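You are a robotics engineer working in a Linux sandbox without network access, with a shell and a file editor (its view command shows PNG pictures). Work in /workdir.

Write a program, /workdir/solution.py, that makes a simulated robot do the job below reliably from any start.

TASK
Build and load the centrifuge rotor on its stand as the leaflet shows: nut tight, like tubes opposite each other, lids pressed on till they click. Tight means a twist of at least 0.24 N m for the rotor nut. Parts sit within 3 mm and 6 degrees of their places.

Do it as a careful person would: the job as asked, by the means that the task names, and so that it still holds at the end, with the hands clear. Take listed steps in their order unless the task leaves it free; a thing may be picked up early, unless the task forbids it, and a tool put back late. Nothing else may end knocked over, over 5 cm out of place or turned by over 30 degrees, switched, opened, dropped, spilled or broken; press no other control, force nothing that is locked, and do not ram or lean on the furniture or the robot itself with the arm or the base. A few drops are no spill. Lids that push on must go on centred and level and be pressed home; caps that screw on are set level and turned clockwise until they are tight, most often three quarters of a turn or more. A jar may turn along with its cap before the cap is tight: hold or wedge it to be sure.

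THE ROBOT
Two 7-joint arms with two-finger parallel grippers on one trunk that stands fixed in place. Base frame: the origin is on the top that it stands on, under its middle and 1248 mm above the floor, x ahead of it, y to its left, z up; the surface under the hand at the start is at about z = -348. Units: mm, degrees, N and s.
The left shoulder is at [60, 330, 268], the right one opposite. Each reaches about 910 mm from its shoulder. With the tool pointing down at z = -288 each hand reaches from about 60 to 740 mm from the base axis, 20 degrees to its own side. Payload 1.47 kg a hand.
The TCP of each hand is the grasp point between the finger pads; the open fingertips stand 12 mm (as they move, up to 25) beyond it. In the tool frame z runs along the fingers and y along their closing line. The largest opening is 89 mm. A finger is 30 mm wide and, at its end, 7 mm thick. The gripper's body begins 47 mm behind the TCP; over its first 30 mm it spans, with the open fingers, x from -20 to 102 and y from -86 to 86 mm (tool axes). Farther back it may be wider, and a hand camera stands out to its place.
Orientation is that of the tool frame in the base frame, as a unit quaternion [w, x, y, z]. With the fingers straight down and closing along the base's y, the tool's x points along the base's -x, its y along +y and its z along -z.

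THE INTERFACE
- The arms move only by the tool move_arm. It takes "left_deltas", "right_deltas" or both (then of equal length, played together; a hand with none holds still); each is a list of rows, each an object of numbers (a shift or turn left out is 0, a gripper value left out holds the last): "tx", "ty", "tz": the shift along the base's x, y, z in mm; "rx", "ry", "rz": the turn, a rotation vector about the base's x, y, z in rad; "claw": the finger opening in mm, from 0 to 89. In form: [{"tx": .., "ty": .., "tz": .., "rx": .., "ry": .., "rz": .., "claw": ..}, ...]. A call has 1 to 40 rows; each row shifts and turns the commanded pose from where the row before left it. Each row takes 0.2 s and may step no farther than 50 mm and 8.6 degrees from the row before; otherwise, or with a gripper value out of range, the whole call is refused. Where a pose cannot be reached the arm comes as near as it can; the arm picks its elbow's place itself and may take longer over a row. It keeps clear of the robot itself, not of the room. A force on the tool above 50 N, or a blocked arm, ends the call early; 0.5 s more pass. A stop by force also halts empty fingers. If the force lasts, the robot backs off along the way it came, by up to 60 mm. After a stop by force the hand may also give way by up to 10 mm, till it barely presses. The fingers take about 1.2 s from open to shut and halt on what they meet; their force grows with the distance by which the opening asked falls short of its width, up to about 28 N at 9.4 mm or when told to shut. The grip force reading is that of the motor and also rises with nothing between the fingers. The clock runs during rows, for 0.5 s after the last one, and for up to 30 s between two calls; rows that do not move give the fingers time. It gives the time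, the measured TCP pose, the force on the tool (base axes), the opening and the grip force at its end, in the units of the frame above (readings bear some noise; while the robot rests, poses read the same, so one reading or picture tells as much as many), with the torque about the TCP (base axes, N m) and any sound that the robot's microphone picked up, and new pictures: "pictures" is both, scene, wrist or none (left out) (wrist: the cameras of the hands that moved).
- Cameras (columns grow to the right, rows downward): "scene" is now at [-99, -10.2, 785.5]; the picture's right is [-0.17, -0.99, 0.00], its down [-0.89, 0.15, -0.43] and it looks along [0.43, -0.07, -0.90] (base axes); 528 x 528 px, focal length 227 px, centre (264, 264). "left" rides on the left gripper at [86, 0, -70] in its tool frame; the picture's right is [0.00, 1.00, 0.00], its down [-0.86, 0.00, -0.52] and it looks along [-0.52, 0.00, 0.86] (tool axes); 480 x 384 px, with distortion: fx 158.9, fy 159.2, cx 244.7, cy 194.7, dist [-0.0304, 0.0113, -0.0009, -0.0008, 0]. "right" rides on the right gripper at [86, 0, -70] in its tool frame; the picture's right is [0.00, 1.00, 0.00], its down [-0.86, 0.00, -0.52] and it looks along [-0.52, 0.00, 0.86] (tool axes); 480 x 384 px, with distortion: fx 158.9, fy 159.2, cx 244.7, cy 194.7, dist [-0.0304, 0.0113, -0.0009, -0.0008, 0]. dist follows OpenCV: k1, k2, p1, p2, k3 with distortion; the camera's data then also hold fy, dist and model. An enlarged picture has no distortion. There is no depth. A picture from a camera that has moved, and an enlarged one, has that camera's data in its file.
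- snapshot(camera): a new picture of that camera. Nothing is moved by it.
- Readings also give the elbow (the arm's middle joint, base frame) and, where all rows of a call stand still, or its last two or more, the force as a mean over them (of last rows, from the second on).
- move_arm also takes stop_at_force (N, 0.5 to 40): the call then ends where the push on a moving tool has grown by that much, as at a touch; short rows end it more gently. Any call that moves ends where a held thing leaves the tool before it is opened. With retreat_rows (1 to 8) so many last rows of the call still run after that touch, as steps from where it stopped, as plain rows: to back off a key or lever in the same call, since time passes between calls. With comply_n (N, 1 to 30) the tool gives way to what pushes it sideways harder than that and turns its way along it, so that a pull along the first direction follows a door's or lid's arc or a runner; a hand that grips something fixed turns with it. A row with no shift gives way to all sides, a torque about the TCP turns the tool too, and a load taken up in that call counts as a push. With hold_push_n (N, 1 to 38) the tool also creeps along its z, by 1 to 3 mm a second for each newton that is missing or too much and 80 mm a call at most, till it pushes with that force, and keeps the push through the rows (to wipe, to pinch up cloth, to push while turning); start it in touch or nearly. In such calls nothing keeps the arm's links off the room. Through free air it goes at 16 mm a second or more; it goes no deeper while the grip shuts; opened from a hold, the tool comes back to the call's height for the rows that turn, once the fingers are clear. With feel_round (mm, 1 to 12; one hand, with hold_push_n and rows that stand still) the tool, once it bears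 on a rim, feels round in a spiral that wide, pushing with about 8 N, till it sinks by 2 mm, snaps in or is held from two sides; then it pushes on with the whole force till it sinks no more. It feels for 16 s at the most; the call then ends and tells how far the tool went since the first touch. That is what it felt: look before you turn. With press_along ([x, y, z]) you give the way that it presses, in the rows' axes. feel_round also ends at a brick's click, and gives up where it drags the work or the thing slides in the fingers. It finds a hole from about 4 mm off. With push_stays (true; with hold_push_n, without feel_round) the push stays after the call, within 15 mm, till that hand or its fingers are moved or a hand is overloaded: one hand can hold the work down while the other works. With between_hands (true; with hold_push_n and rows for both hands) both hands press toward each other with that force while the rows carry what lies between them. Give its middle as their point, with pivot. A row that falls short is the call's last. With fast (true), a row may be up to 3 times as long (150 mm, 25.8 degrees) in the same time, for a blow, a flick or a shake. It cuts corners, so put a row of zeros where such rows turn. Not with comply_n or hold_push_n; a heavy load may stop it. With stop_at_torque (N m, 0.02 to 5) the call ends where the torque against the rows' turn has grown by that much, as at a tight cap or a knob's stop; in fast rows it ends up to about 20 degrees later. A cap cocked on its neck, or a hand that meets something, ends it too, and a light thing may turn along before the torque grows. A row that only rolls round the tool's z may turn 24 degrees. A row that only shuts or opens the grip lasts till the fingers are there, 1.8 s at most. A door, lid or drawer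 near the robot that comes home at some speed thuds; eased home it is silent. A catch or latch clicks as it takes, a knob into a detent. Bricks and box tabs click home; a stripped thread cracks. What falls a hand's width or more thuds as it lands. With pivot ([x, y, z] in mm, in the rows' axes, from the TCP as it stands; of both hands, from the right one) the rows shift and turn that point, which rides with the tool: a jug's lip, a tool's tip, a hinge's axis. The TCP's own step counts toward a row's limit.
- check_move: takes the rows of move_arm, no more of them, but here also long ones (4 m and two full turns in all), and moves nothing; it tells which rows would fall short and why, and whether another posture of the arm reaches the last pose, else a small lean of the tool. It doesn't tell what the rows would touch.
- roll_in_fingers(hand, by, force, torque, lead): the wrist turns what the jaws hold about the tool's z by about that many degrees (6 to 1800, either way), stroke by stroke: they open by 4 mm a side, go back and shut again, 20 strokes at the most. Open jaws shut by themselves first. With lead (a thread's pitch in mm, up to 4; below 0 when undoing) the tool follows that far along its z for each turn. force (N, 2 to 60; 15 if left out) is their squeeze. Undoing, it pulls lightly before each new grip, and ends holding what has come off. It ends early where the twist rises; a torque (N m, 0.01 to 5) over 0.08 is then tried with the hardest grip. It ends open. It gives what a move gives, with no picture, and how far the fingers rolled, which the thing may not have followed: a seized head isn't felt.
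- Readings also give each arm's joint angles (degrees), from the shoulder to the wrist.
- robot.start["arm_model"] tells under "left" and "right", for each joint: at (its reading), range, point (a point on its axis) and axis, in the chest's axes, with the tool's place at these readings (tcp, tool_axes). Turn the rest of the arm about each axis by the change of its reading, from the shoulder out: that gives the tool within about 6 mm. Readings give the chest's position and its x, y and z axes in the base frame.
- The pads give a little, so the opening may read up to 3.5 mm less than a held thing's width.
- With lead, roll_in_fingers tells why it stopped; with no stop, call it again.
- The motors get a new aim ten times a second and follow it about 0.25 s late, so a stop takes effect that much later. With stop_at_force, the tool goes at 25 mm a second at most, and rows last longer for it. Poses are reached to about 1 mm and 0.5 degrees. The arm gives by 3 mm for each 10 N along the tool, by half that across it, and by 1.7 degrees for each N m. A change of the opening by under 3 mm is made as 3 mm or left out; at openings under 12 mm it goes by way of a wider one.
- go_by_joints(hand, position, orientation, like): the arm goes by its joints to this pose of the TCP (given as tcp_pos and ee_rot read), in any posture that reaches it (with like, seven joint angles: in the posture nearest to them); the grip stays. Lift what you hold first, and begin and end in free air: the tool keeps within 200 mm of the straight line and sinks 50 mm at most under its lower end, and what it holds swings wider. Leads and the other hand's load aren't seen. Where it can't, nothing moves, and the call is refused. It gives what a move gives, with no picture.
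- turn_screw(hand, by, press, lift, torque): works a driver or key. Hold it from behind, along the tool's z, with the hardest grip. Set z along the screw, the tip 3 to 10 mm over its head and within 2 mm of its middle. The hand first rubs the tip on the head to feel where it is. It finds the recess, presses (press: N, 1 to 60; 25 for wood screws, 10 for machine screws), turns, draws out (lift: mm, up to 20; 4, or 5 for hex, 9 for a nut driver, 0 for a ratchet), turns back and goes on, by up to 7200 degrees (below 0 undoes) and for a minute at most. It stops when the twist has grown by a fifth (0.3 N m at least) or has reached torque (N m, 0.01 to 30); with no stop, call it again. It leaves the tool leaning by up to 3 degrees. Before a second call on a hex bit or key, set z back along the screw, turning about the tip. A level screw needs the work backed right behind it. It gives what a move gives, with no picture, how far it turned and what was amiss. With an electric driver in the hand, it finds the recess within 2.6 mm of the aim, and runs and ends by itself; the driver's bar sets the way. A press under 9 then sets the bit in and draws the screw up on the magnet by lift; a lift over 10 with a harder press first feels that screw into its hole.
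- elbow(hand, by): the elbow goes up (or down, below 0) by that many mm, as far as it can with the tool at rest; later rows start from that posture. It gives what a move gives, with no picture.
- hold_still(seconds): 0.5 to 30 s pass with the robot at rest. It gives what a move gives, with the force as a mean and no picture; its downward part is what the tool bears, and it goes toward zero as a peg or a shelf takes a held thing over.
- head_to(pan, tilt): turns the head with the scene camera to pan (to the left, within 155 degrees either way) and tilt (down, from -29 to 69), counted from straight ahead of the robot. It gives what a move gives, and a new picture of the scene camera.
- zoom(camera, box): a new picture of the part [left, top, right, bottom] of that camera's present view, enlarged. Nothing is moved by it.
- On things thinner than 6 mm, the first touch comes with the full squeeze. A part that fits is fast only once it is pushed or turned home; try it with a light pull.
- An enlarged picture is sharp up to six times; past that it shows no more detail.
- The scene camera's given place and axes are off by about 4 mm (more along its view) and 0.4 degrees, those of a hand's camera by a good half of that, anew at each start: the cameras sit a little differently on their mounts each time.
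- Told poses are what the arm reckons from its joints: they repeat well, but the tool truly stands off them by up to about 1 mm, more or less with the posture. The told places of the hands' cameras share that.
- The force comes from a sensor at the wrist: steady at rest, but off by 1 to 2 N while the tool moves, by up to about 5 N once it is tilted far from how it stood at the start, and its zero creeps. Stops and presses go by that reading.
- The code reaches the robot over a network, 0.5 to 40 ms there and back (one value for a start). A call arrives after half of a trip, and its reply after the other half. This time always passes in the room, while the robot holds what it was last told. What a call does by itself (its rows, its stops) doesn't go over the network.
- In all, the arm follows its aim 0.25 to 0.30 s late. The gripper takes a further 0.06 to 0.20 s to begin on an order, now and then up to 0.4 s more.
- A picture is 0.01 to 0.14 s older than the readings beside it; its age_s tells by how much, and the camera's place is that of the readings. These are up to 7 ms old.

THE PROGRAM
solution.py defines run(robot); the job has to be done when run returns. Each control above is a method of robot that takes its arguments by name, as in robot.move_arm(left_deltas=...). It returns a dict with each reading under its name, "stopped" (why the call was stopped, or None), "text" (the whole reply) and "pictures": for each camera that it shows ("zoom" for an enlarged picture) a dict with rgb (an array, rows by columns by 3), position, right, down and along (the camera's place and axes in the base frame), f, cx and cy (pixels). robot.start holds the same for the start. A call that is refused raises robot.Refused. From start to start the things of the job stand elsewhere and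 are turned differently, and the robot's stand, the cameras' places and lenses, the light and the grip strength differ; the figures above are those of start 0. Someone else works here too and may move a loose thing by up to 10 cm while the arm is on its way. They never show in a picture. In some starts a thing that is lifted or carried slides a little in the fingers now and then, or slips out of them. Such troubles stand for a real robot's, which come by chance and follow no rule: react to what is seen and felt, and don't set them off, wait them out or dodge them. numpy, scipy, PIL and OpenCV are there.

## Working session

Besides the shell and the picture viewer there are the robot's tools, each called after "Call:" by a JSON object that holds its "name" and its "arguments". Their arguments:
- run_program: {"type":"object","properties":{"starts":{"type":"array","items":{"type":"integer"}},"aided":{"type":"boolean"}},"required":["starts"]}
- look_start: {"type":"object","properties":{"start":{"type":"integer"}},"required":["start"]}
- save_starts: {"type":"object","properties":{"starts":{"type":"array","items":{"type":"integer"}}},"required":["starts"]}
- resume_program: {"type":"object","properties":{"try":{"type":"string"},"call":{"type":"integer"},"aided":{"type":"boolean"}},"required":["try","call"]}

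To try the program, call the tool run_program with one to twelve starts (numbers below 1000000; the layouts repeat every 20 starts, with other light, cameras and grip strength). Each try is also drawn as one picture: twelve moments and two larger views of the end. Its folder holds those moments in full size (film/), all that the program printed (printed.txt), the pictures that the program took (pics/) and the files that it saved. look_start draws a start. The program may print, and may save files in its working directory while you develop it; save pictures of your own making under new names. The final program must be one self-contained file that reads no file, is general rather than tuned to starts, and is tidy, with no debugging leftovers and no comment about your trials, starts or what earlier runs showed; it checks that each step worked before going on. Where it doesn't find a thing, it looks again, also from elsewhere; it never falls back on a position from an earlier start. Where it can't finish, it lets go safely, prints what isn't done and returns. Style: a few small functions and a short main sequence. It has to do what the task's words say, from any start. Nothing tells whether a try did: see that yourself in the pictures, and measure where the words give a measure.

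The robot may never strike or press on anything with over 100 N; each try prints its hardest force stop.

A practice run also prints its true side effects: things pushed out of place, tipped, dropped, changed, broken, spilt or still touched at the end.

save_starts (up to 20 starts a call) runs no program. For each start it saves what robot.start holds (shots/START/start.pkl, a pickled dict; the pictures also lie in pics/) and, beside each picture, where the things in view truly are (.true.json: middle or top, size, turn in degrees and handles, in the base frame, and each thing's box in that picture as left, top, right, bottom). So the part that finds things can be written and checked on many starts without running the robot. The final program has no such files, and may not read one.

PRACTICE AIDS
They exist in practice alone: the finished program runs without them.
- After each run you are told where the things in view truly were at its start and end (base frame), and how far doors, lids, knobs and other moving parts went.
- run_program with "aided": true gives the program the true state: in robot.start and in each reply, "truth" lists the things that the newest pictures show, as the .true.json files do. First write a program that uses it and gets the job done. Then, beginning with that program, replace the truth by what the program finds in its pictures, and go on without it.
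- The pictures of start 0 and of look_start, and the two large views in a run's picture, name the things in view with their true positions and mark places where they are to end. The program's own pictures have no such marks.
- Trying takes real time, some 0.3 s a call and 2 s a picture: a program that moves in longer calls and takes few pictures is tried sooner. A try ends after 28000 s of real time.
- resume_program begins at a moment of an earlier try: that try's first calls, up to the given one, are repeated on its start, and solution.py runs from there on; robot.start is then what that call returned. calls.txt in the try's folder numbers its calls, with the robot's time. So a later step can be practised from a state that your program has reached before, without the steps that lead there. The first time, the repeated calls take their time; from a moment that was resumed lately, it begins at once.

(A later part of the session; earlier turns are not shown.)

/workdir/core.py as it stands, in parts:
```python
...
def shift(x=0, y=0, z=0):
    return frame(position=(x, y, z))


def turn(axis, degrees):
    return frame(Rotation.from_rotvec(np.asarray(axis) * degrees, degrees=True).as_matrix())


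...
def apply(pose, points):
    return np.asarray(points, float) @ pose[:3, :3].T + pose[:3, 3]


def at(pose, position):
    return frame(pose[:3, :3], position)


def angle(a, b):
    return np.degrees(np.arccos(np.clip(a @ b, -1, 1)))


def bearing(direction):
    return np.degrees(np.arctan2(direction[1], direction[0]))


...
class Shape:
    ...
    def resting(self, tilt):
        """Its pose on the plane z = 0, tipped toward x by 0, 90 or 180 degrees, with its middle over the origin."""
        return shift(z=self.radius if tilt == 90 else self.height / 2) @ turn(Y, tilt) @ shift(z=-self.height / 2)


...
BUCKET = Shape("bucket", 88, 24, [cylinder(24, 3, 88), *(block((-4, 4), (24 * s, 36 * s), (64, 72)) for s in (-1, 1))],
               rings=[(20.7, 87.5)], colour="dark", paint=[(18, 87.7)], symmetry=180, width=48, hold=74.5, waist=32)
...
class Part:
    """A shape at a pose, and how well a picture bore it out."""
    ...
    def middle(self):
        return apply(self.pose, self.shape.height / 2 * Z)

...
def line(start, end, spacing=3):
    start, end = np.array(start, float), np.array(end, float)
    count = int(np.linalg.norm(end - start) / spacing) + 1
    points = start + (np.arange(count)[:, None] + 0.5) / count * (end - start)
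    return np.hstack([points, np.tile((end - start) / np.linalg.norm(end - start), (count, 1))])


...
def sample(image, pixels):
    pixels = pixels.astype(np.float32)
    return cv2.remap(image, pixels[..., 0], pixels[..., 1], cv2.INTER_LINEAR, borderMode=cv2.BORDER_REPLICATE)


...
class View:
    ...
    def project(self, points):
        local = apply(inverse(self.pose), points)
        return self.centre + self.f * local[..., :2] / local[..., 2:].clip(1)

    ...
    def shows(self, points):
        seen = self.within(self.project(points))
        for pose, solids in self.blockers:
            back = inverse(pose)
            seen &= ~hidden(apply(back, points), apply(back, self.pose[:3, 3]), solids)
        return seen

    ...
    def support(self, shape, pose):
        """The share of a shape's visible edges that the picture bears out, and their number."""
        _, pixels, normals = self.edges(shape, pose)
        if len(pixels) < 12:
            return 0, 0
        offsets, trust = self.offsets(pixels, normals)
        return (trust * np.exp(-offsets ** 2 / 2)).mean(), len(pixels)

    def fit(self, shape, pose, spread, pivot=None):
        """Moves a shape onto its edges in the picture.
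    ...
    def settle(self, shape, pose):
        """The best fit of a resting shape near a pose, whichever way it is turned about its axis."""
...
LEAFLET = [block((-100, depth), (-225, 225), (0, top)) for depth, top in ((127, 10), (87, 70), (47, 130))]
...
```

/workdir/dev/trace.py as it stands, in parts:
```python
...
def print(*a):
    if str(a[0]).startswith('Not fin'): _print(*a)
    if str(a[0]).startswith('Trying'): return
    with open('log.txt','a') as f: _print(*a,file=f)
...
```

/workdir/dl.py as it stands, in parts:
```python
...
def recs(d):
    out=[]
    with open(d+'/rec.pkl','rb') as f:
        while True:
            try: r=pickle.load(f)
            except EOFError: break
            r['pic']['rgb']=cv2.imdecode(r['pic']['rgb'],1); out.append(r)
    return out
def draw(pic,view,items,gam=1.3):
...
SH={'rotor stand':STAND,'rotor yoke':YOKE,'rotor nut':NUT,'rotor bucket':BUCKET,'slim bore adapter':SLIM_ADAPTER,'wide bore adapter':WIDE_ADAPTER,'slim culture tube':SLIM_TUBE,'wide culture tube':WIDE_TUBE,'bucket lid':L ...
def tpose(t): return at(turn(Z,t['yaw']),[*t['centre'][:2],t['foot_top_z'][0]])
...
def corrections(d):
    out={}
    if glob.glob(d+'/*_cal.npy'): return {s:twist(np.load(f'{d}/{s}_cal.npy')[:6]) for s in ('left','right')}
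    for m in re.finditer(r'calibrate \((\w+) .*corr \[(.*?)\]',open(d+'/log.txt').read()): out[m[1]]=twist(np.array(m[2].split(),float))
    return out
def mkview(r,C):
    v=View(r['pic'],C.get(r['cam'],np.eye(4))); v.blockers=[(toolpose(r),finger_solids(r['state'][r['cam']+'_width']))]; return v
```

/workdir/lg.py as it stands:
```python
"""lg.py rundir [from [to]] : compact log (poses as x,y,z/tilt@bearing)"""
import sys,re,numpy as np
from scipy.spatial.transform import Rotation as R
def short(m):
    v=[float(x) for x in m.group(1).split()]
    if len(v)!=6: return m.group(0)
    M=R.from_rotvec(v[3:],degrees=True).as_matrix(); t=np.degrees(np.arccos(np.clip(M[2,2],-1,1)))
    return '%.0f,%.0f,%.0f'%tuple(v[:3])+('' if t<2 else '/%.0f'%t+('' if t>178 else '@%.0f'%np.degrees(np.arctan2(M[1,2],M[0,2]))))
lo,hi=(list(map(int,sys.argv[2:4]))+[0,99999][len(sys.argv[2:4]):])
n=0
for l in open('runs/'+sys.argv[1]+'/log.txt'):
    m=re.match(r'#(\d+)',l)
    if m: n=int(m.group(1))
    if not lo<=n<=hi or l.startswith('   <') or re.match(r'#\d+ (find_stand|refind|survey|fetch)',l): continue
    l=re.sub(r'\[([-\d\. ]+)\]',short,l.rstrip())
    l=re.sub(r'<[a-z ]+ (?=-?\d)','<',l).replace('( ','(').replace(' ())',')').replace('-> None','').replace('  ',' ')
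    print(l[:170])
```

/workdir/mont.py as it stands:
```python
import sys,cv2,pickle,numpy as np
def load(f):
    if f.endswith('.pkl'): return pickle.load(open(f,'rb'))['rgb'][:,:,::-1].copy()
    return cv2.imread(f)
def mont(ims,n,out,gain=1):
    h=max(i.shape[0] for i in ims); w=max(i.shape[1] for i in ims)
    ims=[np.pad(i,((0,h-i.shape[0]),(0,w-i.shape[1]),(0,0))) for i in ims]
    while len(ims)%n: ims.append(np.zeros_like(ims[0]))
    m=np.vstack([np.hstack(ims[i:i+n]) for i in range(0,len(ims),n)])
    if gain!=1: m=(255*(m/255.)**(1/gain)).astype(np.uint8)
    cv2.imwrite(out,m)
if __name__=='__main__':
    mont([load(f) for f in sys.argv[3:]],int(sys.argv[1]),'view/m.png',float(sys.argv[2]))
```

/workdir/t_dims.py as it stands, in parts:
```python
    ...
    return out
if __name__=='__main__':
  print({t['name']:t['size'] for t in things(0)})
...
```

```bash
cd /workdir && for s in 9 12; do echo "#### $s"; python3 lg.py 017_start$s 130 | grep -v "look_at_held\|suspects\|move_arm: heard" | cut -c1-100 | awk 'NR<62 || /RESULT|TRUTH|==/'; done; cat dl.py show.py
```

```text
#### 9
== test bucket 131
#145 approach (right <363,-409,-348 r0.72> 0,0,97/180) -> <363,-408,-349 r0.67>
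#148 INJECT bucket 372,-406,-278/6@-169
TRUTH []
RESULT bucket ok1
== test wide tube 156
#169 approach (left <394,445,-348 r0.69> 0,0,123/180) -> <393,445,-348 r0.54>
#174 INJECT wide tube 391,444,-162
TRUTH [([415.0, 473.0, -333.0], 88)]
#198 examine (left <311,354,-348 r0.56>) -> <314,353,-346 r0.43>
#214 examine (left <404,530,-331/91@-80 r0.29>) -> <406,530,-332/89@-81 r0.54>
#228 approach (left <406,530,-332/89@-81 r0.54> -13,0,113/106@-0) -> <405,530,-333/89@-80 r0.44>
#244 put_down (left 336,-297,-348 ) 
RESULT wide tube ok2
== test wide adapter 244
#262 approach (right <365,118,-349 r0.64> 0,0,110/180) -> <363,118,-349 r0.64>
#265 INJECT wide adapter 365,107,-277/5@95
TRUTH [([268.0, 75.0, -328.0], 90)]
#294 examine (left <269,26,-329/90@92 r0.68>) -> <265,122,-328/91@-87 r0.56>
#306 approach (left <265,122,-328/91@-87 r0.56> 12,-0,71/104@180) -> <266,123,-329/90@-88 r0.56>
#322 put_down (left 338,217,-348 ) 
RESULT wide adapter ok2
== test bucket 322
#339 approach (right <448,-360,-349 r0.71> 0,0,97/180) -> <448,-361,-349 r0.68>
#344 INJECT bucket 448,-365,-135/3@90
#346  go_by_joints: heard: thud, thud, thud, thud
TRUTH [([1383.0, 440.0, -1224.0], 90)]
#349 !! the right arm finds no way to [ 1436.  440. -1063.]
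#349 !! the right arm finds no way to [ 1435.  531. -1091.]
#349 !! the right arm finds no way to [ 1356.  485. -1063.]
#349 !! the right arm finds no way to [ 1278.  440. -1091.]
#349 !! the right arm finds no way to [ 1357.  394. -1063.]
#349 !! the right arm finds no way to [ 1436.  350. -1091.]
RESULT bucket ok1
== test slim adapter 349
#364 approach (left <222,426,-349 r0.65> 0,0,110/180) -> <224,427,-348 r0.58>
#367 INJECT slim adapter 222,429,-278
TRUTH [([169.0, 305.0, -324.0], 85)]
#390 !! the left arm finds no way to [ 152. 249. -167.]
#390 examine (left <154,255,-328/90@74 r0.55>) -> <181,348,-327/90@-108 r0.46>
#403 approach (left <198,254,-349 r0.76> 0,0,112/170@-150) -> <200,253,-348 r0.56>
#419 put_down (left 428,-234,-348 ) 
#438 approach (right <428,-234,-348 r1.00> 0,0,110/180) -> <426,-234,-349 r0.72>
#450 put_down (right 428,-234,-348 ) 
#463 approach (right <428,-234,-348 r1.00> 0,0,110/180) -> <429,-233,-349 r0.72>
#475 put_down (right 428,-234,-348 ) 
#488 approach (right <428,-234,-348 r1.00> 0,0,110/180) -> <428,-234,-349 r0.67>
#500 put_down (right 428,-234,-348 ) 
#513 approach (right <428,-234,-348 r1.00> 0,0,110/180) -> <427,-233,-349 r0.74>
#525 put_down (right 428,-234,-348 ) 
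#538 approach (right <428,-234,-348 r1.00> 0,0,110/180) -> <429,-234,-348 r0.74>
#550 put_down (right 428,-234,-348 ) 
RESULT slim adapter tries
== test nut 550
#564 approach (right <305,-553,-348 r0.84> 0,0,28/180) -> <304,-552,-348 r0.80>
#570 INJECT nut 314,-549,-66/10@-155
TRUTH [([63.0, -615.0, -336.0], 175)]
#582 !! the right arm finds no way to [ 26. -642. -170.]
#582 !! the right arm finds no way to [ 115. -586. -170.]
#582 examine (right <79,-608,-331/90@-148 r0.63>) 
#593 !! the right arm finds no way to [ 116. -608. -170.]
RESULT nut lost
== test lid 671
TRUTH []
RESULT lid ok2
== test lid 763
TRUTH []
RESULT lid ok1
== test slim tube 824
TRUTH [([366.0, 347.0, -284.0], 9)]
RESULT slim tube picked
#### 12
== test lid 134
#145 approach (left <330,178,-348 r0.58> 0,0,50/180) -> <330,179,-348 r0.38>
#151 INJECT lid 331,181,-88/3@-137
TRUTH []
#177 examine (left <370,262,-320/92@-73 r0.42>) -> <369,262,-321/92@-74 r0.42>
#189 approach (left <503,213,-348 r0.40> 0,0,50/180) -> <504,214,-348 r0.36>
#203 put_down (left 478,158,-348 ) 
#216 approach (left <478,158,-348 r1.00> 0,0,50/180) -> <478,159,-348 r0.36>
#230 put_down (left 478,158,-348 ) 
#243 approach (left <478,158,-348 r1.00> 0,0,50/180) -> <478,159,-348 r0.39>
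#257 put_down (left 478,158,-348 ) 
#270 approach (left <549,21,-348 r0.49> 0,0,50/180) -> <548,23,-348 r0.37>
#284 put_down (left 540,-32,-348 ) 
#297 approach (left <540,-32,-348 r1.00> 0,0,50/180) -> <540,-33,-348 r0.43>
#311 put_down (left 540,-32,-348 ) 
#324 approach (left <540,-32,-348 r1.00> 0,0,50/180) -> <539,-32,-348 r0.42>
#338 put_down (left 540,-32,-348 ) 
RESULT lid tries
== test nut 338
#351 approach (left <386,-176,-348 r0.84> 0,0,28/180) -> <386,-174,-348 r0.58>
#357 INJECT nut wild 379,-162,-63/28@-60
TRUTH [([333.0, -197.0, -338.0], 180)]
#386 examine (right <332,-199,-348 r0.65>) -> <332,-199,-328/180 r0.77>
#401 approach (right <332,-199,-328/180 r0.77> 0,8,-11/35@-90) -> <332,-199,-328/180 r0.60>
#418 put_down (right 414,-160,-331/90@150 ) 
#434 approach (right <414,-160,-331/90@150 r1.00> -0,14,29/125@-90) -> <411,-161,-331/90@148 r0.75>
#450 put_down (right 357,-209,-348 ) 
RESULT nut ok3
== test bucket 450
#466 approach (right <430,-373,-348 r0.74> 0,0,97/180) -> <430,-373,-348 r0.58>
#469 INJECT bucket 429,-381,-279/5@83
TRUTH [([372.0, -353.0, -324.0], 90)]
RESULT bucket ok1
== test lid 530
#544 approach (right <540,-32,-348 r1.00> 0,0,50/180) -> <539,-33,-348 r0.60>
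#550 INJECT lid 546,-38,-86/8@147
TRUTH []
#573 examine (right <530,152,-295/180 r0.58>) -> <531,151,-295/180 r0.66>
#590 approach (left <531,151,-295/180 r0.66> 5,0,24/25@180) -> <530,154,-295/180 r0.34>
#593 !! the fingers missed the lid
#617 examine (left <530,152,-295/180 r0.45>) -> <530,152,-295/180 r0.47>
#631 approach (left <530,152,-295/180 r0.47> 5,0,24/25@180) -> <530,153,-295/180 r0.33>
#634 !! the fingers missed the lid
#657 examine (left <530,153,-295/180 r0.45>) -> <530,153,-295/180 r0.47>
#671 approach (left <530,153,-295/180 r0.47> 5,0,24/25@180) -> <530,154,-295/180 r0.33>
#674 !! the fingers missed the lid
#697 examine (left <529,153,-295/180 r0.45>) -> <530,152,-295/180 r0.47>
#713 approach (right <530,152,-295/180 r0.47> 6,0,23/35@180) -> <529,152,-295/180 r0.37>
#730 put_down (right 450,-138,-321/90@150 ) 
#749 approach (left <450,-138,-321/90@150 r1.00> 10,-0,41/115@180) -> <448,-137,-321/91@150 r0.39>
#767 put_down (left 540,-32,-348 ) 
#786 approach (right <540,-32,-348 r1.00> 0,0,50/180) -> <541,-35,-347 r0.58>
#800 put_down (right 540,-32,-348 ) 
RESULT lid tries
== test bucket 800
#820 examine (right <250,-118,-324/90@88 r0.32>) 
#836 examine (right <544,-192,-348 r0.29>) 
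#855 examine (right <402,-355,-260/180 r0.36>) 
#873 examine (right <782,-394,-324/90@90 r0.32>) 
#894 examine (right <317,-311,-348 r0.59>) -> <317,-311,-349 r0.72>
#910 examine (right <272,-66,-348 r0.26>) 
TRUTH [([372.0, -353.0, -324.0], 90), ([485.0, -473.0, -317.0], 79)]
RESULT bucket ok1
import pickle, numpy as np, cv2, glob
from core import *
from mont import mont
np.set_printoptions(suppress=True,precision=2,linewidth=200)
def recs(d):
    out=[]
    with open(d+'/rec.pkl','rb') as f:
        while True:
            try: r=pickle.load(f)
            except EOFError: break
            r['pic']['rgb']=cv2.imdecode(r['pic']['rgb'],1); out.append(r)
    return out
def draw(pic,view,items,gam=1.3):
    im=(255*(pic['rgb'][:,:,::-1]/255.)**(1/gam)).astype(np.uint8).copy()
    for sh,pose in items:
        _,px,n=view.edges(sh,pose)
        if len(px)==0: continue
        o,t=view.offsets(px,n)
        for p,g in zip(px,t*np.exp(-o**2/2)):
            im[int(round(p[1])),int(round(p[0]))]=(0,255,0) if g>.3 else (0,0,255)
    return im
def toolpose(r):
    s=r['cam']; w,x,y,z=r['state'][s+'_ee_rot']
    return frame(Rotation.from_quat([x,y,z,w]).as_matrix(),r['state'][s+'_tcp_pos'])
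SH={'rotor stand':STAND,'rotor yoke':YOKE,'rotor nut':NUT,'rotor bucket':BUCKET,'slim bore adapter':SLIM_ADAPTER,'wide bore adapter':WIDE_ADAPTER,'slim culture tube':SLIM_TUBE,'wide culture tube':WIDE_TUBE,'bucket lid':LID}
def tpose(t): return at(turn(Z,t['yaw']),[*t['centre'][:2],t['foot_top_z'][0]])
def alltruth(R):
    th={}
    for r in R:
        for t in r['truth'] or []: th[(t['name'],tuple(t['centre']))]=t
    return list(th.values())
import re
def corrections(d):
    out={}
    if glob.glob(d+'/*_cal.npy'): return {s:twist(np.load(f'{d}/{s}_cal.npy')[:6]) for s in ('left','right')}
    for m in re.finditer(r'calibrate \((\w+) .*corr \[(.*?)\]',open(d+'/log.txt').read()): out[m[1]]=twist(np.array(m[2].split(),float))
    return out
def mkview(r,C):
    v=View(r['pic'],C.get(r['cam'],np.eye(4))); v.blockers=[(toolpose(r),finger_solids(r['state'][r['cam']+'_width']))]; return v
"""show.py rundir cols n1 n2-n3 ...: recorded pictures with the printed fits"""
from dl import *
import sys
d=sys.argv[1]; R=recs(d); C=corrections(d) or corrections(open(d+'/solution.py').read().split("_RESUME=('")[1].split("'")[0]); txt=open(d+'/log.txt').read().split('\n')
want=set()
for a in sys.argv[3:]:
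    lo,hi=(a.split('-')*2)[:2]; want|=set(range(int(lo),int(hi)+1))
names={s.name:s for s in (*KIT,STAND)}; ims=[]
for r in R:
    if r['n'] in want:
        items=[]
        v=mkview(r,C) if r['cam']!='scene' else View(r['pic'])
        for l in txt:
            if l.startswith(f"#{r['n']} "):
                for m in re.finditer(r'<([a-z ]+) \[(.*?)\]',l):
                    P=twist(np.array(m[2].split(),float)); items.append((names[m[1]],toolpose(r)@P if 'held' in l else P))
        im=draw(r['pic'],v,items); cv2.putText(im,f"{r['n']} {r['tag']}",(4,14),0,.5,(0,255,255),1); ims.append(im)
        if r['truth'] and r['cam']!='scene':
            T=toolpose(r); t=min(r['truth'],key=lambda t:np.linalg.norm(np.array(t['centre'])-apply(T,[0,0,50]))); print(r['n'],r['tag'],'tcp',T[:3,3],'yaw %.1f'%np.degrees(np.arctan2(T[1,0],T[0,0])),t['name'],t['centre'],t['yaw'],t['tilt'])
mont(ims,int(sys.argv[2]),'view/m.png')
```

```bash
cd /workdir && cat > t_b.py <<'E'
from dl import *
ims=[]
for s in (15,7,2,3,4,12):
    R=recs(f'runs/017_start{s}'); ex=[i for i,r in enumerate(R) if r['tag']=='extra']
    print(s,[(R[i]['n']) for i in ex])
    if s in (15,3,12):
        for i in (ex[0]-1,ex[0],ex[1],ex[3]):
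            im=R[i]['pic']['rgb'][:,:,::-1].copy(); cv2.putText(im,f"{s} {R[i]['n']}",(4,14),0,.5,(0,255,255),1); ims.append(im)
mont(ims,4,'view/m.png')
print(R[ex[0]]['truth'][:3])
E
python3 t_b.py
```

```text
15 [187, 195, 204, 215, 224, 233, 479, 488, 497, 507, 517, 526]
7 [840, 848, 857, 867, 877, 885]
2 [770, 778, 786, 795, 805, 814]
3 [641, 650, 659, 670, 679, 688]
4 [982, 991, 1001, 1012, 1021]
12 [483, 491, 500, 511, 521, 530, 1387, 1395, 1404, 1415, 1425, 1434]
[{'name': 'rotor stand', 'centre': [387.0, 11.0, -284.0], 'size': [170.0, 170.0, 128.0], 'yaw': 99.0, 'tilt': 0, 'foot_top_z': [-348.0, -220.0]}, {'name': 'rotor yoke', 'centre': [551.0, -215.0, -334.0], 'size': [174.0, 174.0, 28.0], 'yaw': 77.0, 'tilt': 0, 'foot_top_z': [-348.0, -320.0]}, {'name': 'rotor bucket', 'centre': [372.0, -353.0, -324.0], 'size': [48.0, 72.0, 88.0], 'yaw': 95.0, 'tilt': 90, 'foot_top_z': [-349.0, -299.0]}]
```

View /workdir/view/m.png

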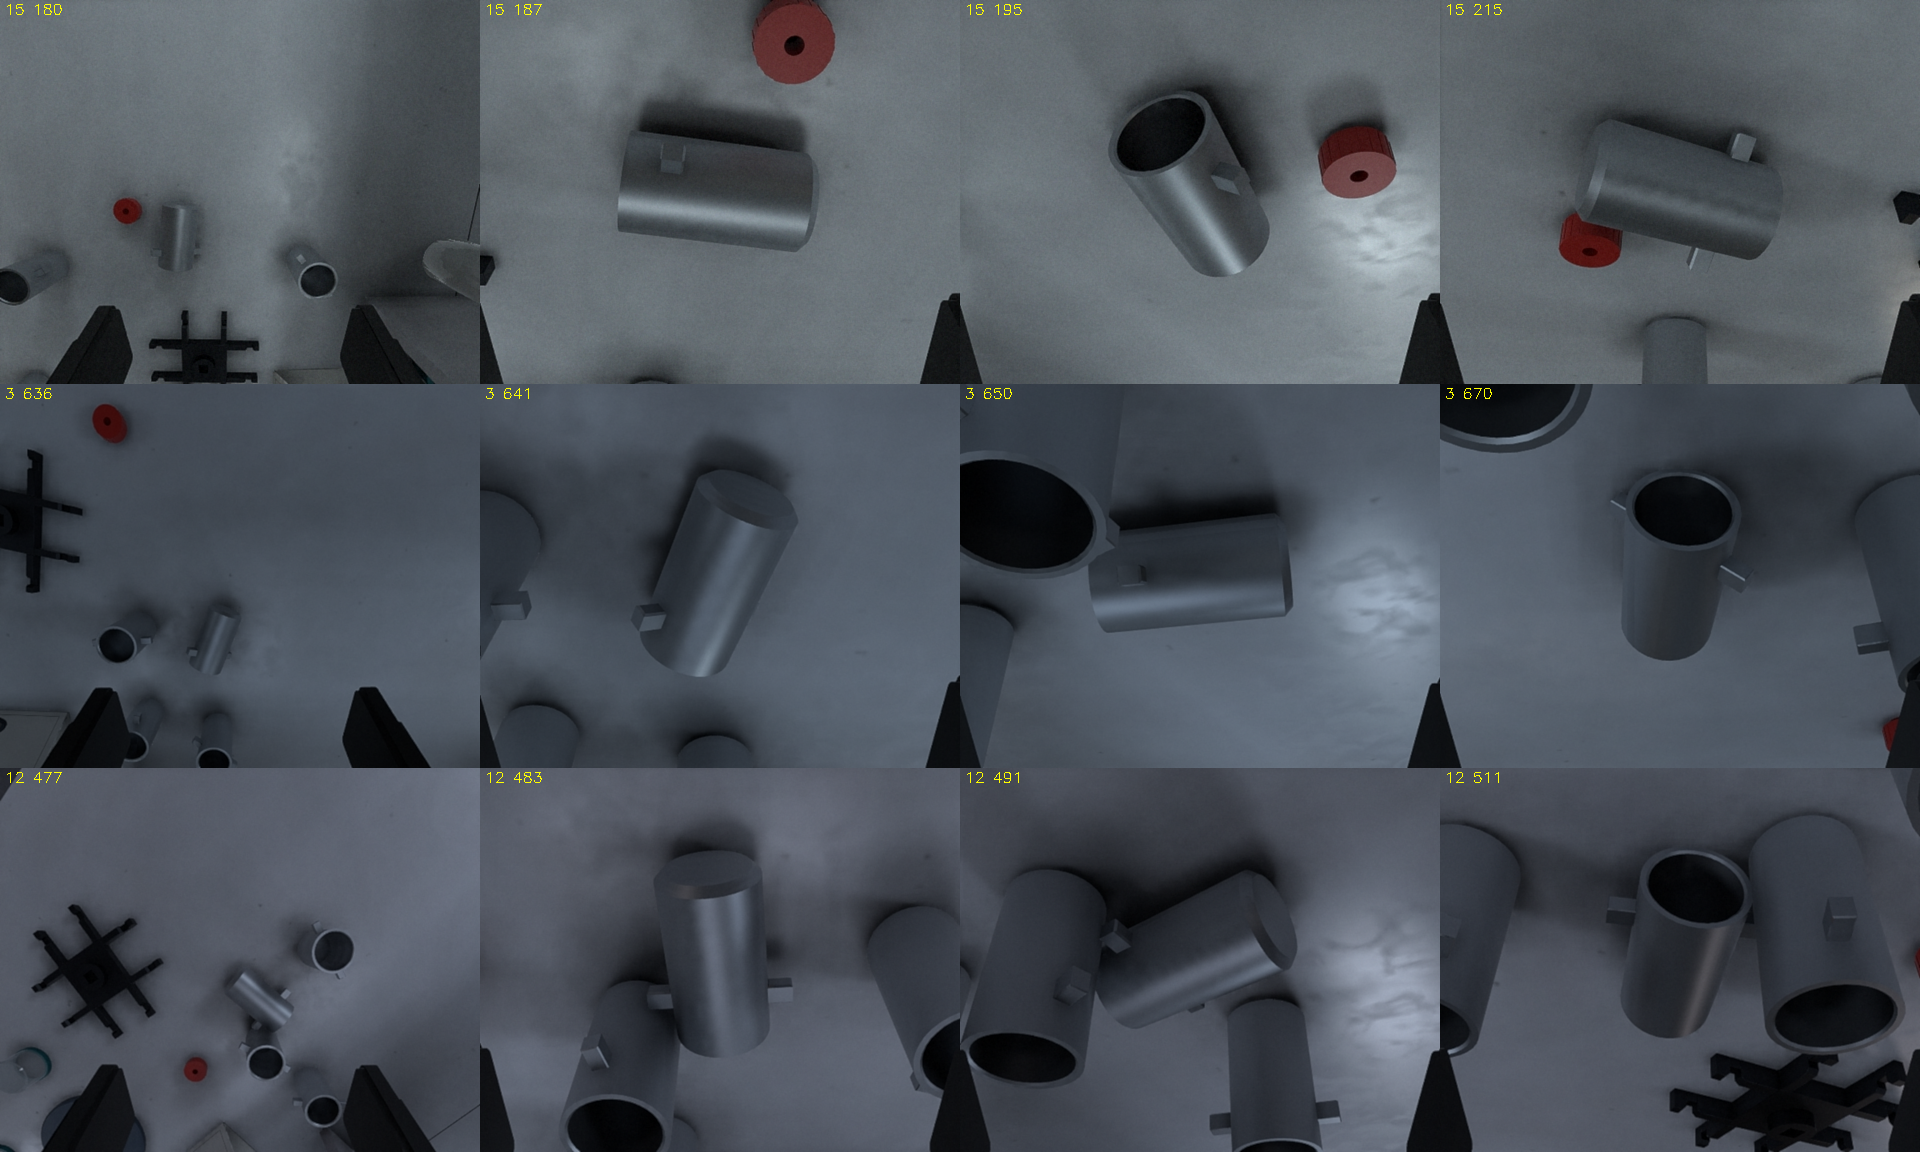

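```bash
cd /workdir && cat > t_b.py <<'E'
from dl import *
import time
out={}; ims=[]
for s in (15,7,2,3,4,12):
    d=f'runs/017_start{s}'; R=recs(d); C=corrections(d); ex=[r for r in R if r['tag']=='extra']
    groups=[ex[:6],ex[6:]] if len(ex)>6 else [ex]
    for g in groups:
        views=[mkview(r,C) for r in g]
        T=[t for t in g[0]['truth'] if t['name']=='rotor bucket' and t['tilt']>45]
        t=min(T,key=lambda t:np.linalg.norm(views[0].project(np.array(t['centre']))-views[0].size/2))
        best=[]
        for h in range(0,360,10):
            p=shift(*t['centre'][:2],-348)@turn(Z,h)@BUCKET.resting(90)
            best.append((np.mean([v.support(BUCKET,v.fit(BUCKET,p,(3,3,1,0,0,6),shift(*t['centre'])))[0] for v in views[:3]]),h,p))
        best.sort(key=lambda b:-b[0]); 
        c=[]
        for b in best[:1]:
          for flip in (0,1):
            p=b[2]@(shift(z=88)@turn(Y,180) if flip else np.eye(4))
            F=[v.settle(BUCKET,p) for v in views]
            c.append((sum(v.support(BUCKET,f.pose)[0] for v,f in zip(views,F)),F))
        c.sort(key=lambda c:-c[0]); F=c[0][1]
        print(s,t['centre'],t['yaw'],t['tilt'],'sum %.2f flipped %.2f'%(c[0][0],c[1][0]))
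        print('   ',' '.join('(%.0f %.0f @%.0f s%.2f r%.2f|%.2f)'%(*(f.middle()-t['centre'])[:2],bearing(f.pose[:3,2]),v.support(BUCKET,f.pose)[0],f.rating,f2.rating) for v,f,f2 in zip(views,F,c[1][1])))
        out[(s,g[0]['n'])]=max(F,key=lambda f:f.rating).pose
        ims+=[draw(r['pic'],v,[(BUCKET,f.pose)]) for r,v,f in list(zip(g,views,F))[:2]]
pickle.dump(out,open('view/lying_buckets.pkl','wb'))
mont(ims[:12],4,'view/m.png')
E
time python3 t_b.py
```

```text
15 [411.0, -387.0, -324.0] -8.0 90 sum 3.60 flipped 3.12
    (-2 0 @82 s0.67 r0.47|0.45) (-2 -0 @82 s0.69 r0.69|0.43) (-2 1 @82 s0.52 r0.36|0.33) (-1 1 @81 s0.59 r0.41|0.36) (-2 0 @82 s0.46 r0.32|0.00) (-1 1 @82 s0.68 r0.47|0.00)
15 [567.0, -190.0, -324.0] -165.0 90 sum 3.28 flipped 2.92
    (-3 1 @106 s0.67 r0.47|0.40) (-2 1 @106 s0.57 r0.46|0.39) (-2 2 @105 s0.45 r0.30|0.33) (-1 2 @104 s0.54 r0.38|0.38) (-2 1 @105 s0.37 r0.26|0.04) (-2 1 @105 s0.67 r0.47|0.07)
7 [624.0, -372.0, -324.0] -47.0 90 sum 3.68 flipped 3.36
    (-1 -1 @44 s0.70 r0.49|0.46) (-1 -2 @43 s0.53 r0.49|0.38) (0 -1 @44 s0.62 r0.44|0.40) (-0 -1 @43 s0.68 r0.48|0.01) (0 -0 @43 s0.57 r0.40|0.00) (0 -0 @44 s0.56 r0.39|0.36)
2 [553.0, -536.0, -324.0] -142.0 90 sum 4.07 flipped 3.56
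    (1 -0 @-51 s0.75 r0.53|0.46) (1 -2 @-52 s0.68 r0.47|0.43) (1 0 @-51 s0.61 r0.43|0.07) (1 1 @-50 s0.72 r0.50|0.12) (0 0 @-51 s0.62 r0.44|0.40) (0 -1 @-51 s0.69 r0.69|0.41)
3 [372.0, -519.0, -324.0] 69.0 90 sum 4.04 flipped 3.64
    (-2 -0 @159 s0.69 r0.48|0.30) (-1 -1 @160 s0.64 r0.45|0.40) (-1 -1 @159 s0.62 r0.44|0.41) (-1 -1 @159 s0.71 r0.71|0.45) (-1 -0 @159 s0.69 r0.48|0.48) (-1 -1 @159 s0.69 r0.48|0.14)
4 [265.0, -305.0, -324.0] 155.0 90 sum 2.61 flipped 2.32
    (-0 -1 @66 s0.54 r0.38|0.35) (0 -2 @66 s0.59 r0.59|0.34) (1 0 @66 s0.45 r0.31|0.31) (1 -0 @66 s0.54 r0.38|0.00) (1 -1 @67 s0.49 r0.34|0.01)
12 [372.0, -353.0, -324.0] 95.0 90 sum 3.31 flipped 3.07
    (-2 -1 @-175 s0.63 r0.44|0.21) (-2 -1 @-174 s0.53 r0.37|0.21) (-2 -1 @-176 s0.38 r0.27|0.28) (-1 -1 @-175 s0.68 r0.68|0.43) (-1 -1 @-175 s0.55 r0.39|0.35) (-2 -0 @-176 s0.54 r0.38|0.36)
12 [372.0, -353.0, -324.0] 95.0 90 sum 3.29 flipped 3.07
    (-2 -0 @-175 s0.62 r0.44|0.28) (-2 -1 @-174 s0.57 r0.40|0.28) (-2 -1 @-176 s0.37 r0.26|0.27) (-0 -1 @-175 s0.68 r0.68|0.41) (-1 -1 @-175 s0.56 r0.39|0.33) (-2 -0 @-176 s0.47 r0.33|0.36)
real	0m38.784s
user	1m12.082s
sys	0m0.292s
```

View /workdir/view/m.png

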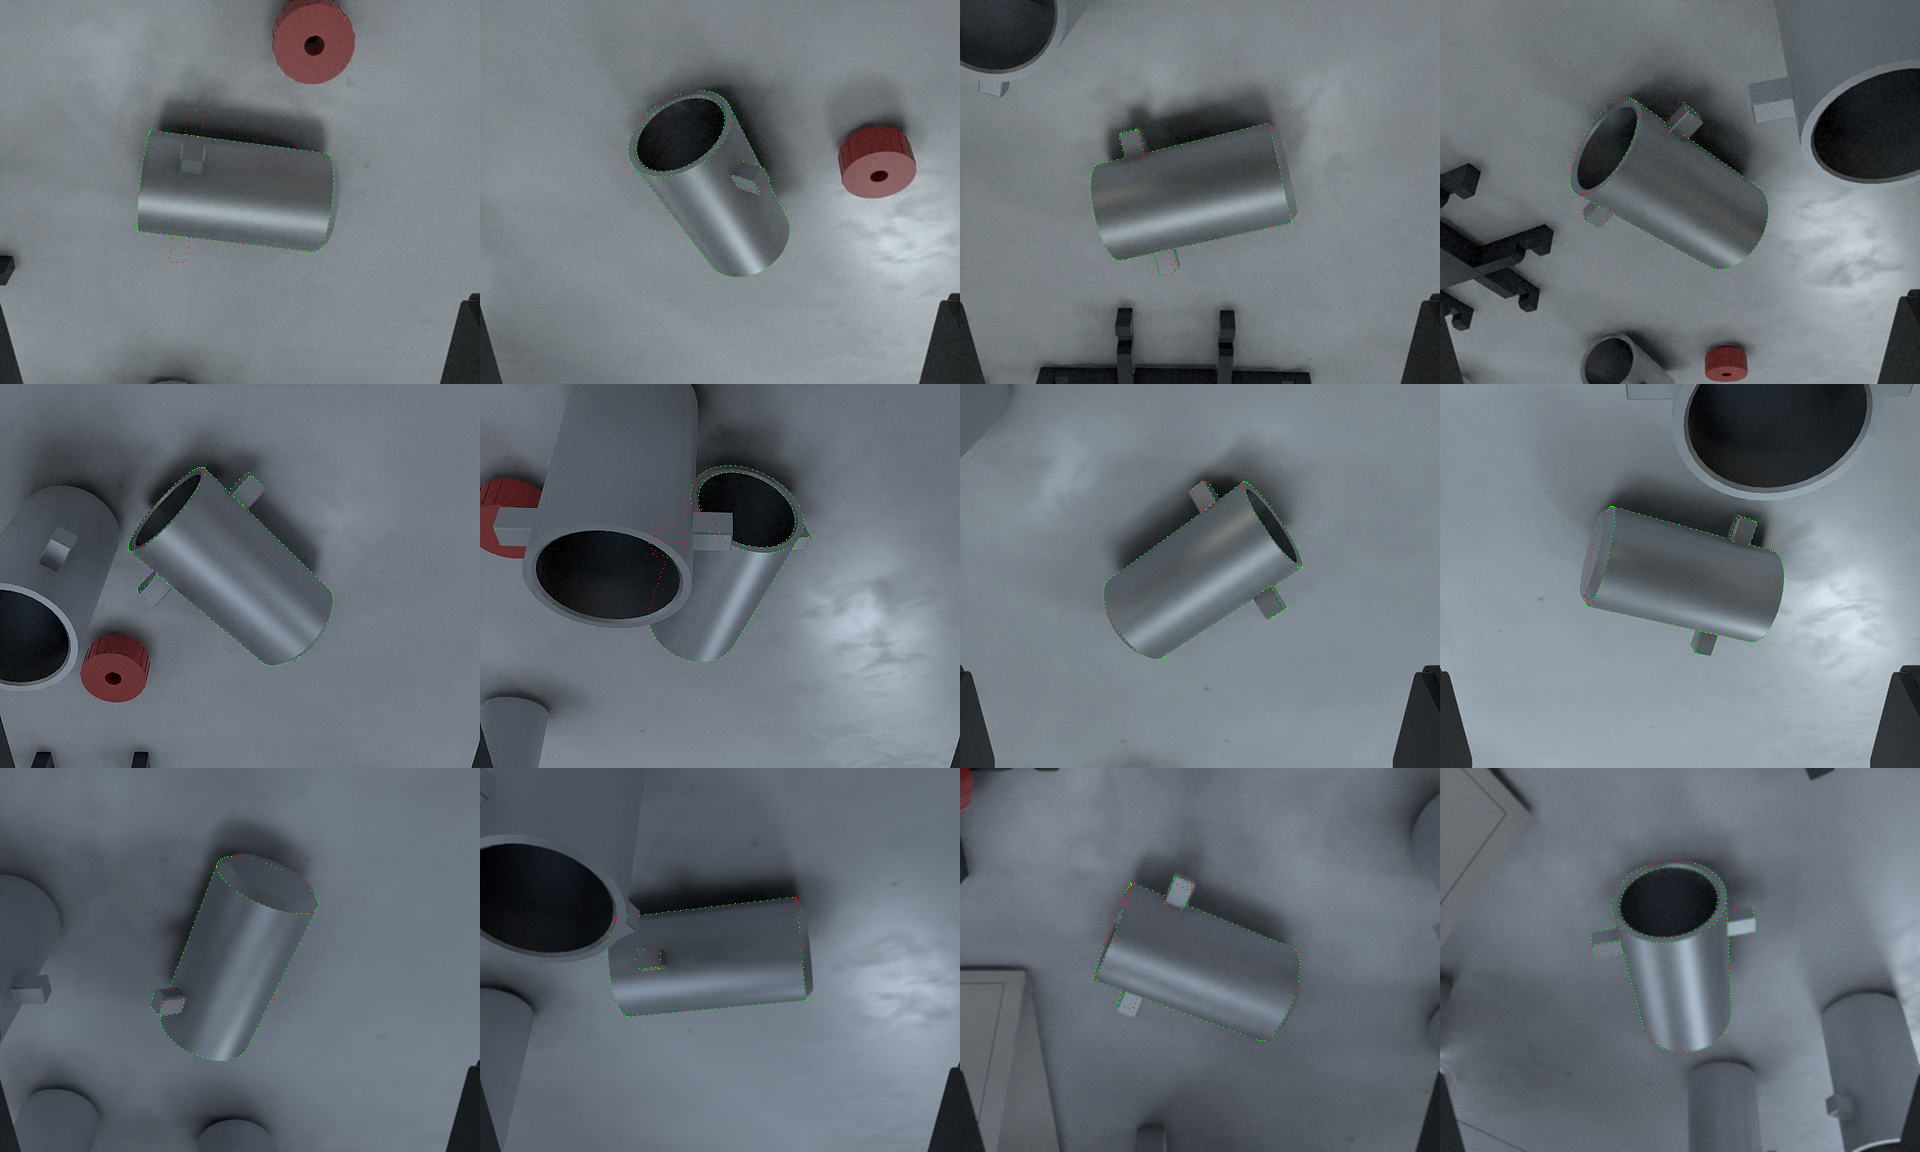

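```bash
cd /workdir && cat > t_b2.py <<'E'
from dl import *
import core,time,sys
G=pickle.load(open('view/lying_buckets.pkl','rb'))
data=[]
for s in (15,7,2,3,4,12):
    d=f'runs/017_start{s}'; R=recs(d); C=corrections(d)
    for (s2,n),pose in G.items():
        if s2!=s or n>1000 and s==12: continue
        k=0
        for r in R:
            if r['n']>n-12 and r['cam']!='scene' and r['pic']['f']<330 and r['tag'] in ('after','','approach'):
                v=mkview(r,C); mid=Part(BUCKET,pose).middle()
                ends=apply(pose,[[0,0,0],[0,0,88]])
                if v.shows(ends).all() and k<7:
                    others=[(tpose(t),SH[t['name']].solids) for t in r['truth'] or [] if t['name'] in SH and t['tilt']<5]
                    data.append((s,r,C,pose,others)); k+=1
pickle.dump(data,open('view/wide_buckets.pkl','wb')); print(len(data))
for s,r,C,pose,others in data:
    v=mkview(r,C); v.blockers+=others; way=v.pose[:3,3]-Part(BUCKET,pose).middle()
    print(s,r['n'],r['tag'],'f%.0f'%r['pic']['f'],'d%.0f ang%.0f'%(np.linalg.norm(way),angle(way/np.linalg.norm(way),Z)),'sup %.2f n%d'%v.support(BUCKET,v.fit(BUCKET,pose,(3,3,1,0,0,2))),'noise %.2f'%v.noise)
E
time python3 t_b2.py
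```

```text
32
15 180 after f287 d405 ang17 sup 0.39 n189 noise 1.34
15 459 approach f244 d365 ang51 sup 0.65 n156 noise 1.40
15 473 after f287 d451 ang31 sup 0.70 n177 noise 1.31
15 622 approach f277 d283 ang35 sup 0.74 n131 noise 1.29
15 640 after f288 d394 ang10 sup 0.68 n151 noise 1.32
15 644  f286 d388 ang4 sup 0.63 n153 noise 1.36
15 1035  f287 d401 ang15 sup 0.64 n182 noise 1.35
15 473 after f287 d406 ang17 sup 0.57 n193 noise 1.31
15 640 after f288 d446 ang30 sup 0.50 n185 noise 1.32
15 644  f286 d465 ang34 sup 0.52 n181 noise 1.36
15 962  f286 d419 ang23 sup 0.42 n187 noise 1.56
15 990  f287 d406 ang17 sup 0.65 n192 noise 1.37
15 1035  f287 d416 ang21 sup 0.47 n187 noise 1.35
15 1047  f287 d408 ang18 sup 0.60 n194 noise 1.30
7 834 after f286 d387 ang14 sup 0.62 n190 noise 0.93
7 943 approach f192 d780 ang77 sup 0.34 n178 noise 1.36
7 978 approach f213 d778 ang76 sup 0.35 n178 noise 1.28
2 764 after f286 d397 ang11 sup 0.51 n185 noise 0.83
3 636 after f287 d401 ang17 sup 0.64 n184 noise 0.55
3 695  f286 d405 ang18 sup 0.60 n190 noise 0.58
3 720  f287 d404 ang18 sup 0.57 n188 noise 0.56
3 746  f287 d410 ang20 sup 0.64 n191 noise 0.62
3 774  f287 d470 ang35 sup 0.65 n172 noise 0.53
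3 812  f286 d418 ang23 sup 0.72 n146 noise 0.65
3 839  f288 d429 ang26 sup 0.61 n176 noise 0.63
12 477 after f286 d395 ang12 sup 0.55 n196 noise 0.73
12 555 after f287 d535 ang44 sup 0.60 n97 noise 0.78
12 558  f287 d522 ang42 sup 0.61 n84 noise 0.86
12 807  f287 d536 ang44 sup 0.65 n130 noise 0.74
12 880  f287 d463 ang33 sup 0.40 n158 noise 0.80
12 979  f287 d464 ang33 sup 0.61 n107 noise 0.79
12 1009  f287 d464 ang33 sup 0.65 n190 noise 0.67
real	0m8.850s
user	0m10.337s
sys	0m0.247s
```

```bash
cd /workdir && cat > t_b3.py <<'E'
from dl import *
import core,time,sys
data=pickle.load(open('view/wide_buckets.pkl','rb'))
def sweep(self, shape, bench, N=8, blur=1, k=12):
    ground, cell = self.ground(bench + shape.radius, 1.6)
    pixels = self.project(ground)
    seen = self.shows(ground.reshape(-1, 3)).reshape(ground.shape[:2])
    down, across = np.gradient(sample(self.tone, pixels), axis=(0, 1))
    grain = ((down - 1j * across) ** 2).sum(2)
    grain = seen * grain / (np.abs(grain) + k * self.noise ** 2)
    grain = gaussian_filter(grain, blur) - gaussian_filter(grain, 4*blur)
    rests, matches = [turn(Z, yaw) @ shape.resting(90) for yaw in range(0, 180, 10)], []
    for cosine, sine, body in (stencils(shape, rest, cell) for rest in rests):
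        matches.append(cv2.filter2D(grain.real, -1, cosine) + cv2.filter2D(grain.imag, -1, sine))
    matches = np.array(matches); match = matches.max(0)
    peaks = seen & (match == maximum_filter(match, 11))
    order = np.argsort(-match[peaks])[:N]
    return [Part(shape, shift(*place[:2], bench) @ rests[best], rating)
            for place, best, rating in zip(ground[peaks][order], matches.argmax(0)[peaks][order], match[peaks][order])]
def evaluate(fn,verbose=True):
    hits=[]
    for s,r,C,pose,others in data:
        v=mkview(r,C); v.blockers+=others; mid=Part(BUCKET,pose).middle(); way=v.pose[:3,3]-mid; a=angle(way/np.linalg.norm(way),Z)
        if a>45 or r['tag']=='approach': continue
        v.blockers.append((at(turn(Z,0),[137,[t for t in [31,-35,-74,-50,48,11]][[15,7,2,3,4,12].index(s)],-348]),LEAFLET))
        t=time.time(); S=fn(v); t=time.time()-t
        good=lambda p:min(np.linalg.norm(p.middle()-Part(BUCKET,q).middle()) for s2,_,_,q,_ in data if s2==s)
        rank=[i for i,p in enumerate(S) if np.linalg.norm(p.middle()-mid)<14 and abs(p.pose[:3,2]@pose[:3,2])>.95]
        F=[v.fit(BUCKET,p.pose,(7,7,1,0,1.5,9),at(turn(Z,bearing(p.pose[:3,2])),p.middle())) for p in S]
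        sup=[v.support(BUCKET,f)[0] for f in F]
        ok=[u for u,f in zip(sup,F) if np.linalg.norm(Part(BUCKET,f).middle()-mid)<8]; bad=[u for u,f in zip(sup,F) if good(Part(BUCKET,f))>30]
        hits.append((bool(rank),max(ok,default=0)>max(bad,default=0)))
        if verbose: print(s,r['n'],'ang%.0f'%a,'rank',rank,'ok %.2f bad %.2f t%.1f'%(max(ok,default=0),max(bad,default=0),t))
    print(np.sum(hits,0),len(hits))
if __name__=='__main__':
    evaluate(lambda v:sweep(v,BUCKET,-348))
    for b,k in ((1.5,12),(1,4),(1.5,4),(1,2)): print(b,k,end=' '); evaluate(lambda v:sweep(v,BUCKET,-348,8,b,k),False)
E
time python3 t_b3.py
```

```text
15 180 ang17 rank [] ok 0.00 bad 0.48 t2.1
15 473 ang31 rank [] ok 0.00 bad 0.38 t1.7
15 640 ang10 rank [] ok 0.00 bad 0.36 t0.5
15 644 ang4 rank [6] ok 0.44 bad 0.34 t0.6
15 1035 ang15 rank [] ok 0.00 bad 0.44 t0.5
15 473 ang17 rank [] ok 0.00 bad 0.38 t1.9
15 640 ang30 rank [] ok 0.00 bad 0.36 t0.5
15 644 ang34 rank [] ok 0.00 bad 0.34 t0.5
15 962 ang23 rank [] ok 0.00 bad 0.36 t0.5
15 990 ang17 rank [4] ok 0.60 bad 0.42 t0.5
15 1035 ang21 rank [] ok 0.00 bad 0.44 t0.5
15 1047 ang18 rank [] ok 0.00 bad 0.38 t0.7
7 834 ang14 rank [] ok 0.00 bad 0.39 t1.8
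2 764 ang11 rank [] ok 0.00 bad 0.39 t1.8
3 636 ang17 rank [1] ok 0.57 bad 0.53 t1.7
3 695 ang18 rank [3] ok 0.53 bad 0.46 t1.6
3 720 ang18 rank [0] ok 0.51 bad 0.42 t1.7
3 746 ang20 rank [0] ok 0.57 bad 0.35 t1.8
3 774 ang35 rank [] ok 0.00 bad 0.40 t1.9
3 812 ang23 rank [] ok 0.00 bad 0.38 t2.0
3 839 ang26 rank [] ok 0.00 bad 0.41 t2.0
12 477 ang12 rank [] ok 0.00 bad 0.33 t2.0
12 555 ang44 rank [] ok 0.00 bad 0.37 t2.1
12 558 ang42 rank [] ok 0.00 bad 0.61 t2.1
12 807 ang44 rank [] ok 0.00 bad 0.37 t2.0
12 880 ang33 rank [] ok 0.00 bad 0.44 t1.9
12 979 ang33 rank [6] ok 0.43 bad 0.40 t2.1
12 1009 ang33 rank [] ok 0.00 bad 0.42 t2.2
[7 7] 28
1.5 12 [3 2] 28
1 4 [6 6] 28
1.5 4 [2 1] 28
1 2 [6 6] 28
real	4m22.341s
user	6m3.517s
sys	0m33.067s
```

```bash
cd /workdir && export OMP_NUM_THREADS=1 OPENBLAS_NUM_THREADS=1 && cat > t_b4.py <<'E'
from t_b3 import *
ims=[]
for i in (0,14,17,25):
    s,r,C,pose,others=data[i]; v=mkview(r,C); v.blockers+=others
    S=sweep(v,BUCKET,-348)
    ground, cell = v.ground(-348+24, 1.6); px=v.project(ground); print(s,r['n'],cell)
    t=sample(v.tone,px)[:,:,::-1]; t=np.clip(t*170/np.median(t),0,255).astype(np.uint8).copy()
    for k,p in enumerate(S):
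        a,b=((apply(p.pose,[[0,0,0],[0,0,88]])[:,:2]-ground[0,0,:2])/cell).astype(int); cv2.line(t,tuple(map(int,a)),tuple(map(int,b)),(0,0,255)); cv2.putText(t,str(k),tuple(map(int,a)),0,.4,(0,255,255))
    down, across = np.gradient(sample(v.tone, px), axis=(0, 1)); g=((down - 1j * across) ** 2).sum(2); g=g/(np.abs(g)+12*v.noise**2); g=gaussian_filter(g,1)-gaussian_filter(g,4)
    ims+=[t,np.dstack([np.clip(np.abs(g)*500,0,255).astype(np.uint8)]*3)]
mont(ims,4,'view/m.png')
E
python3 t_b4.py
```

```text
15 180 1.6
7 834 1.6
2 764 1.6
12 477 1.6
```

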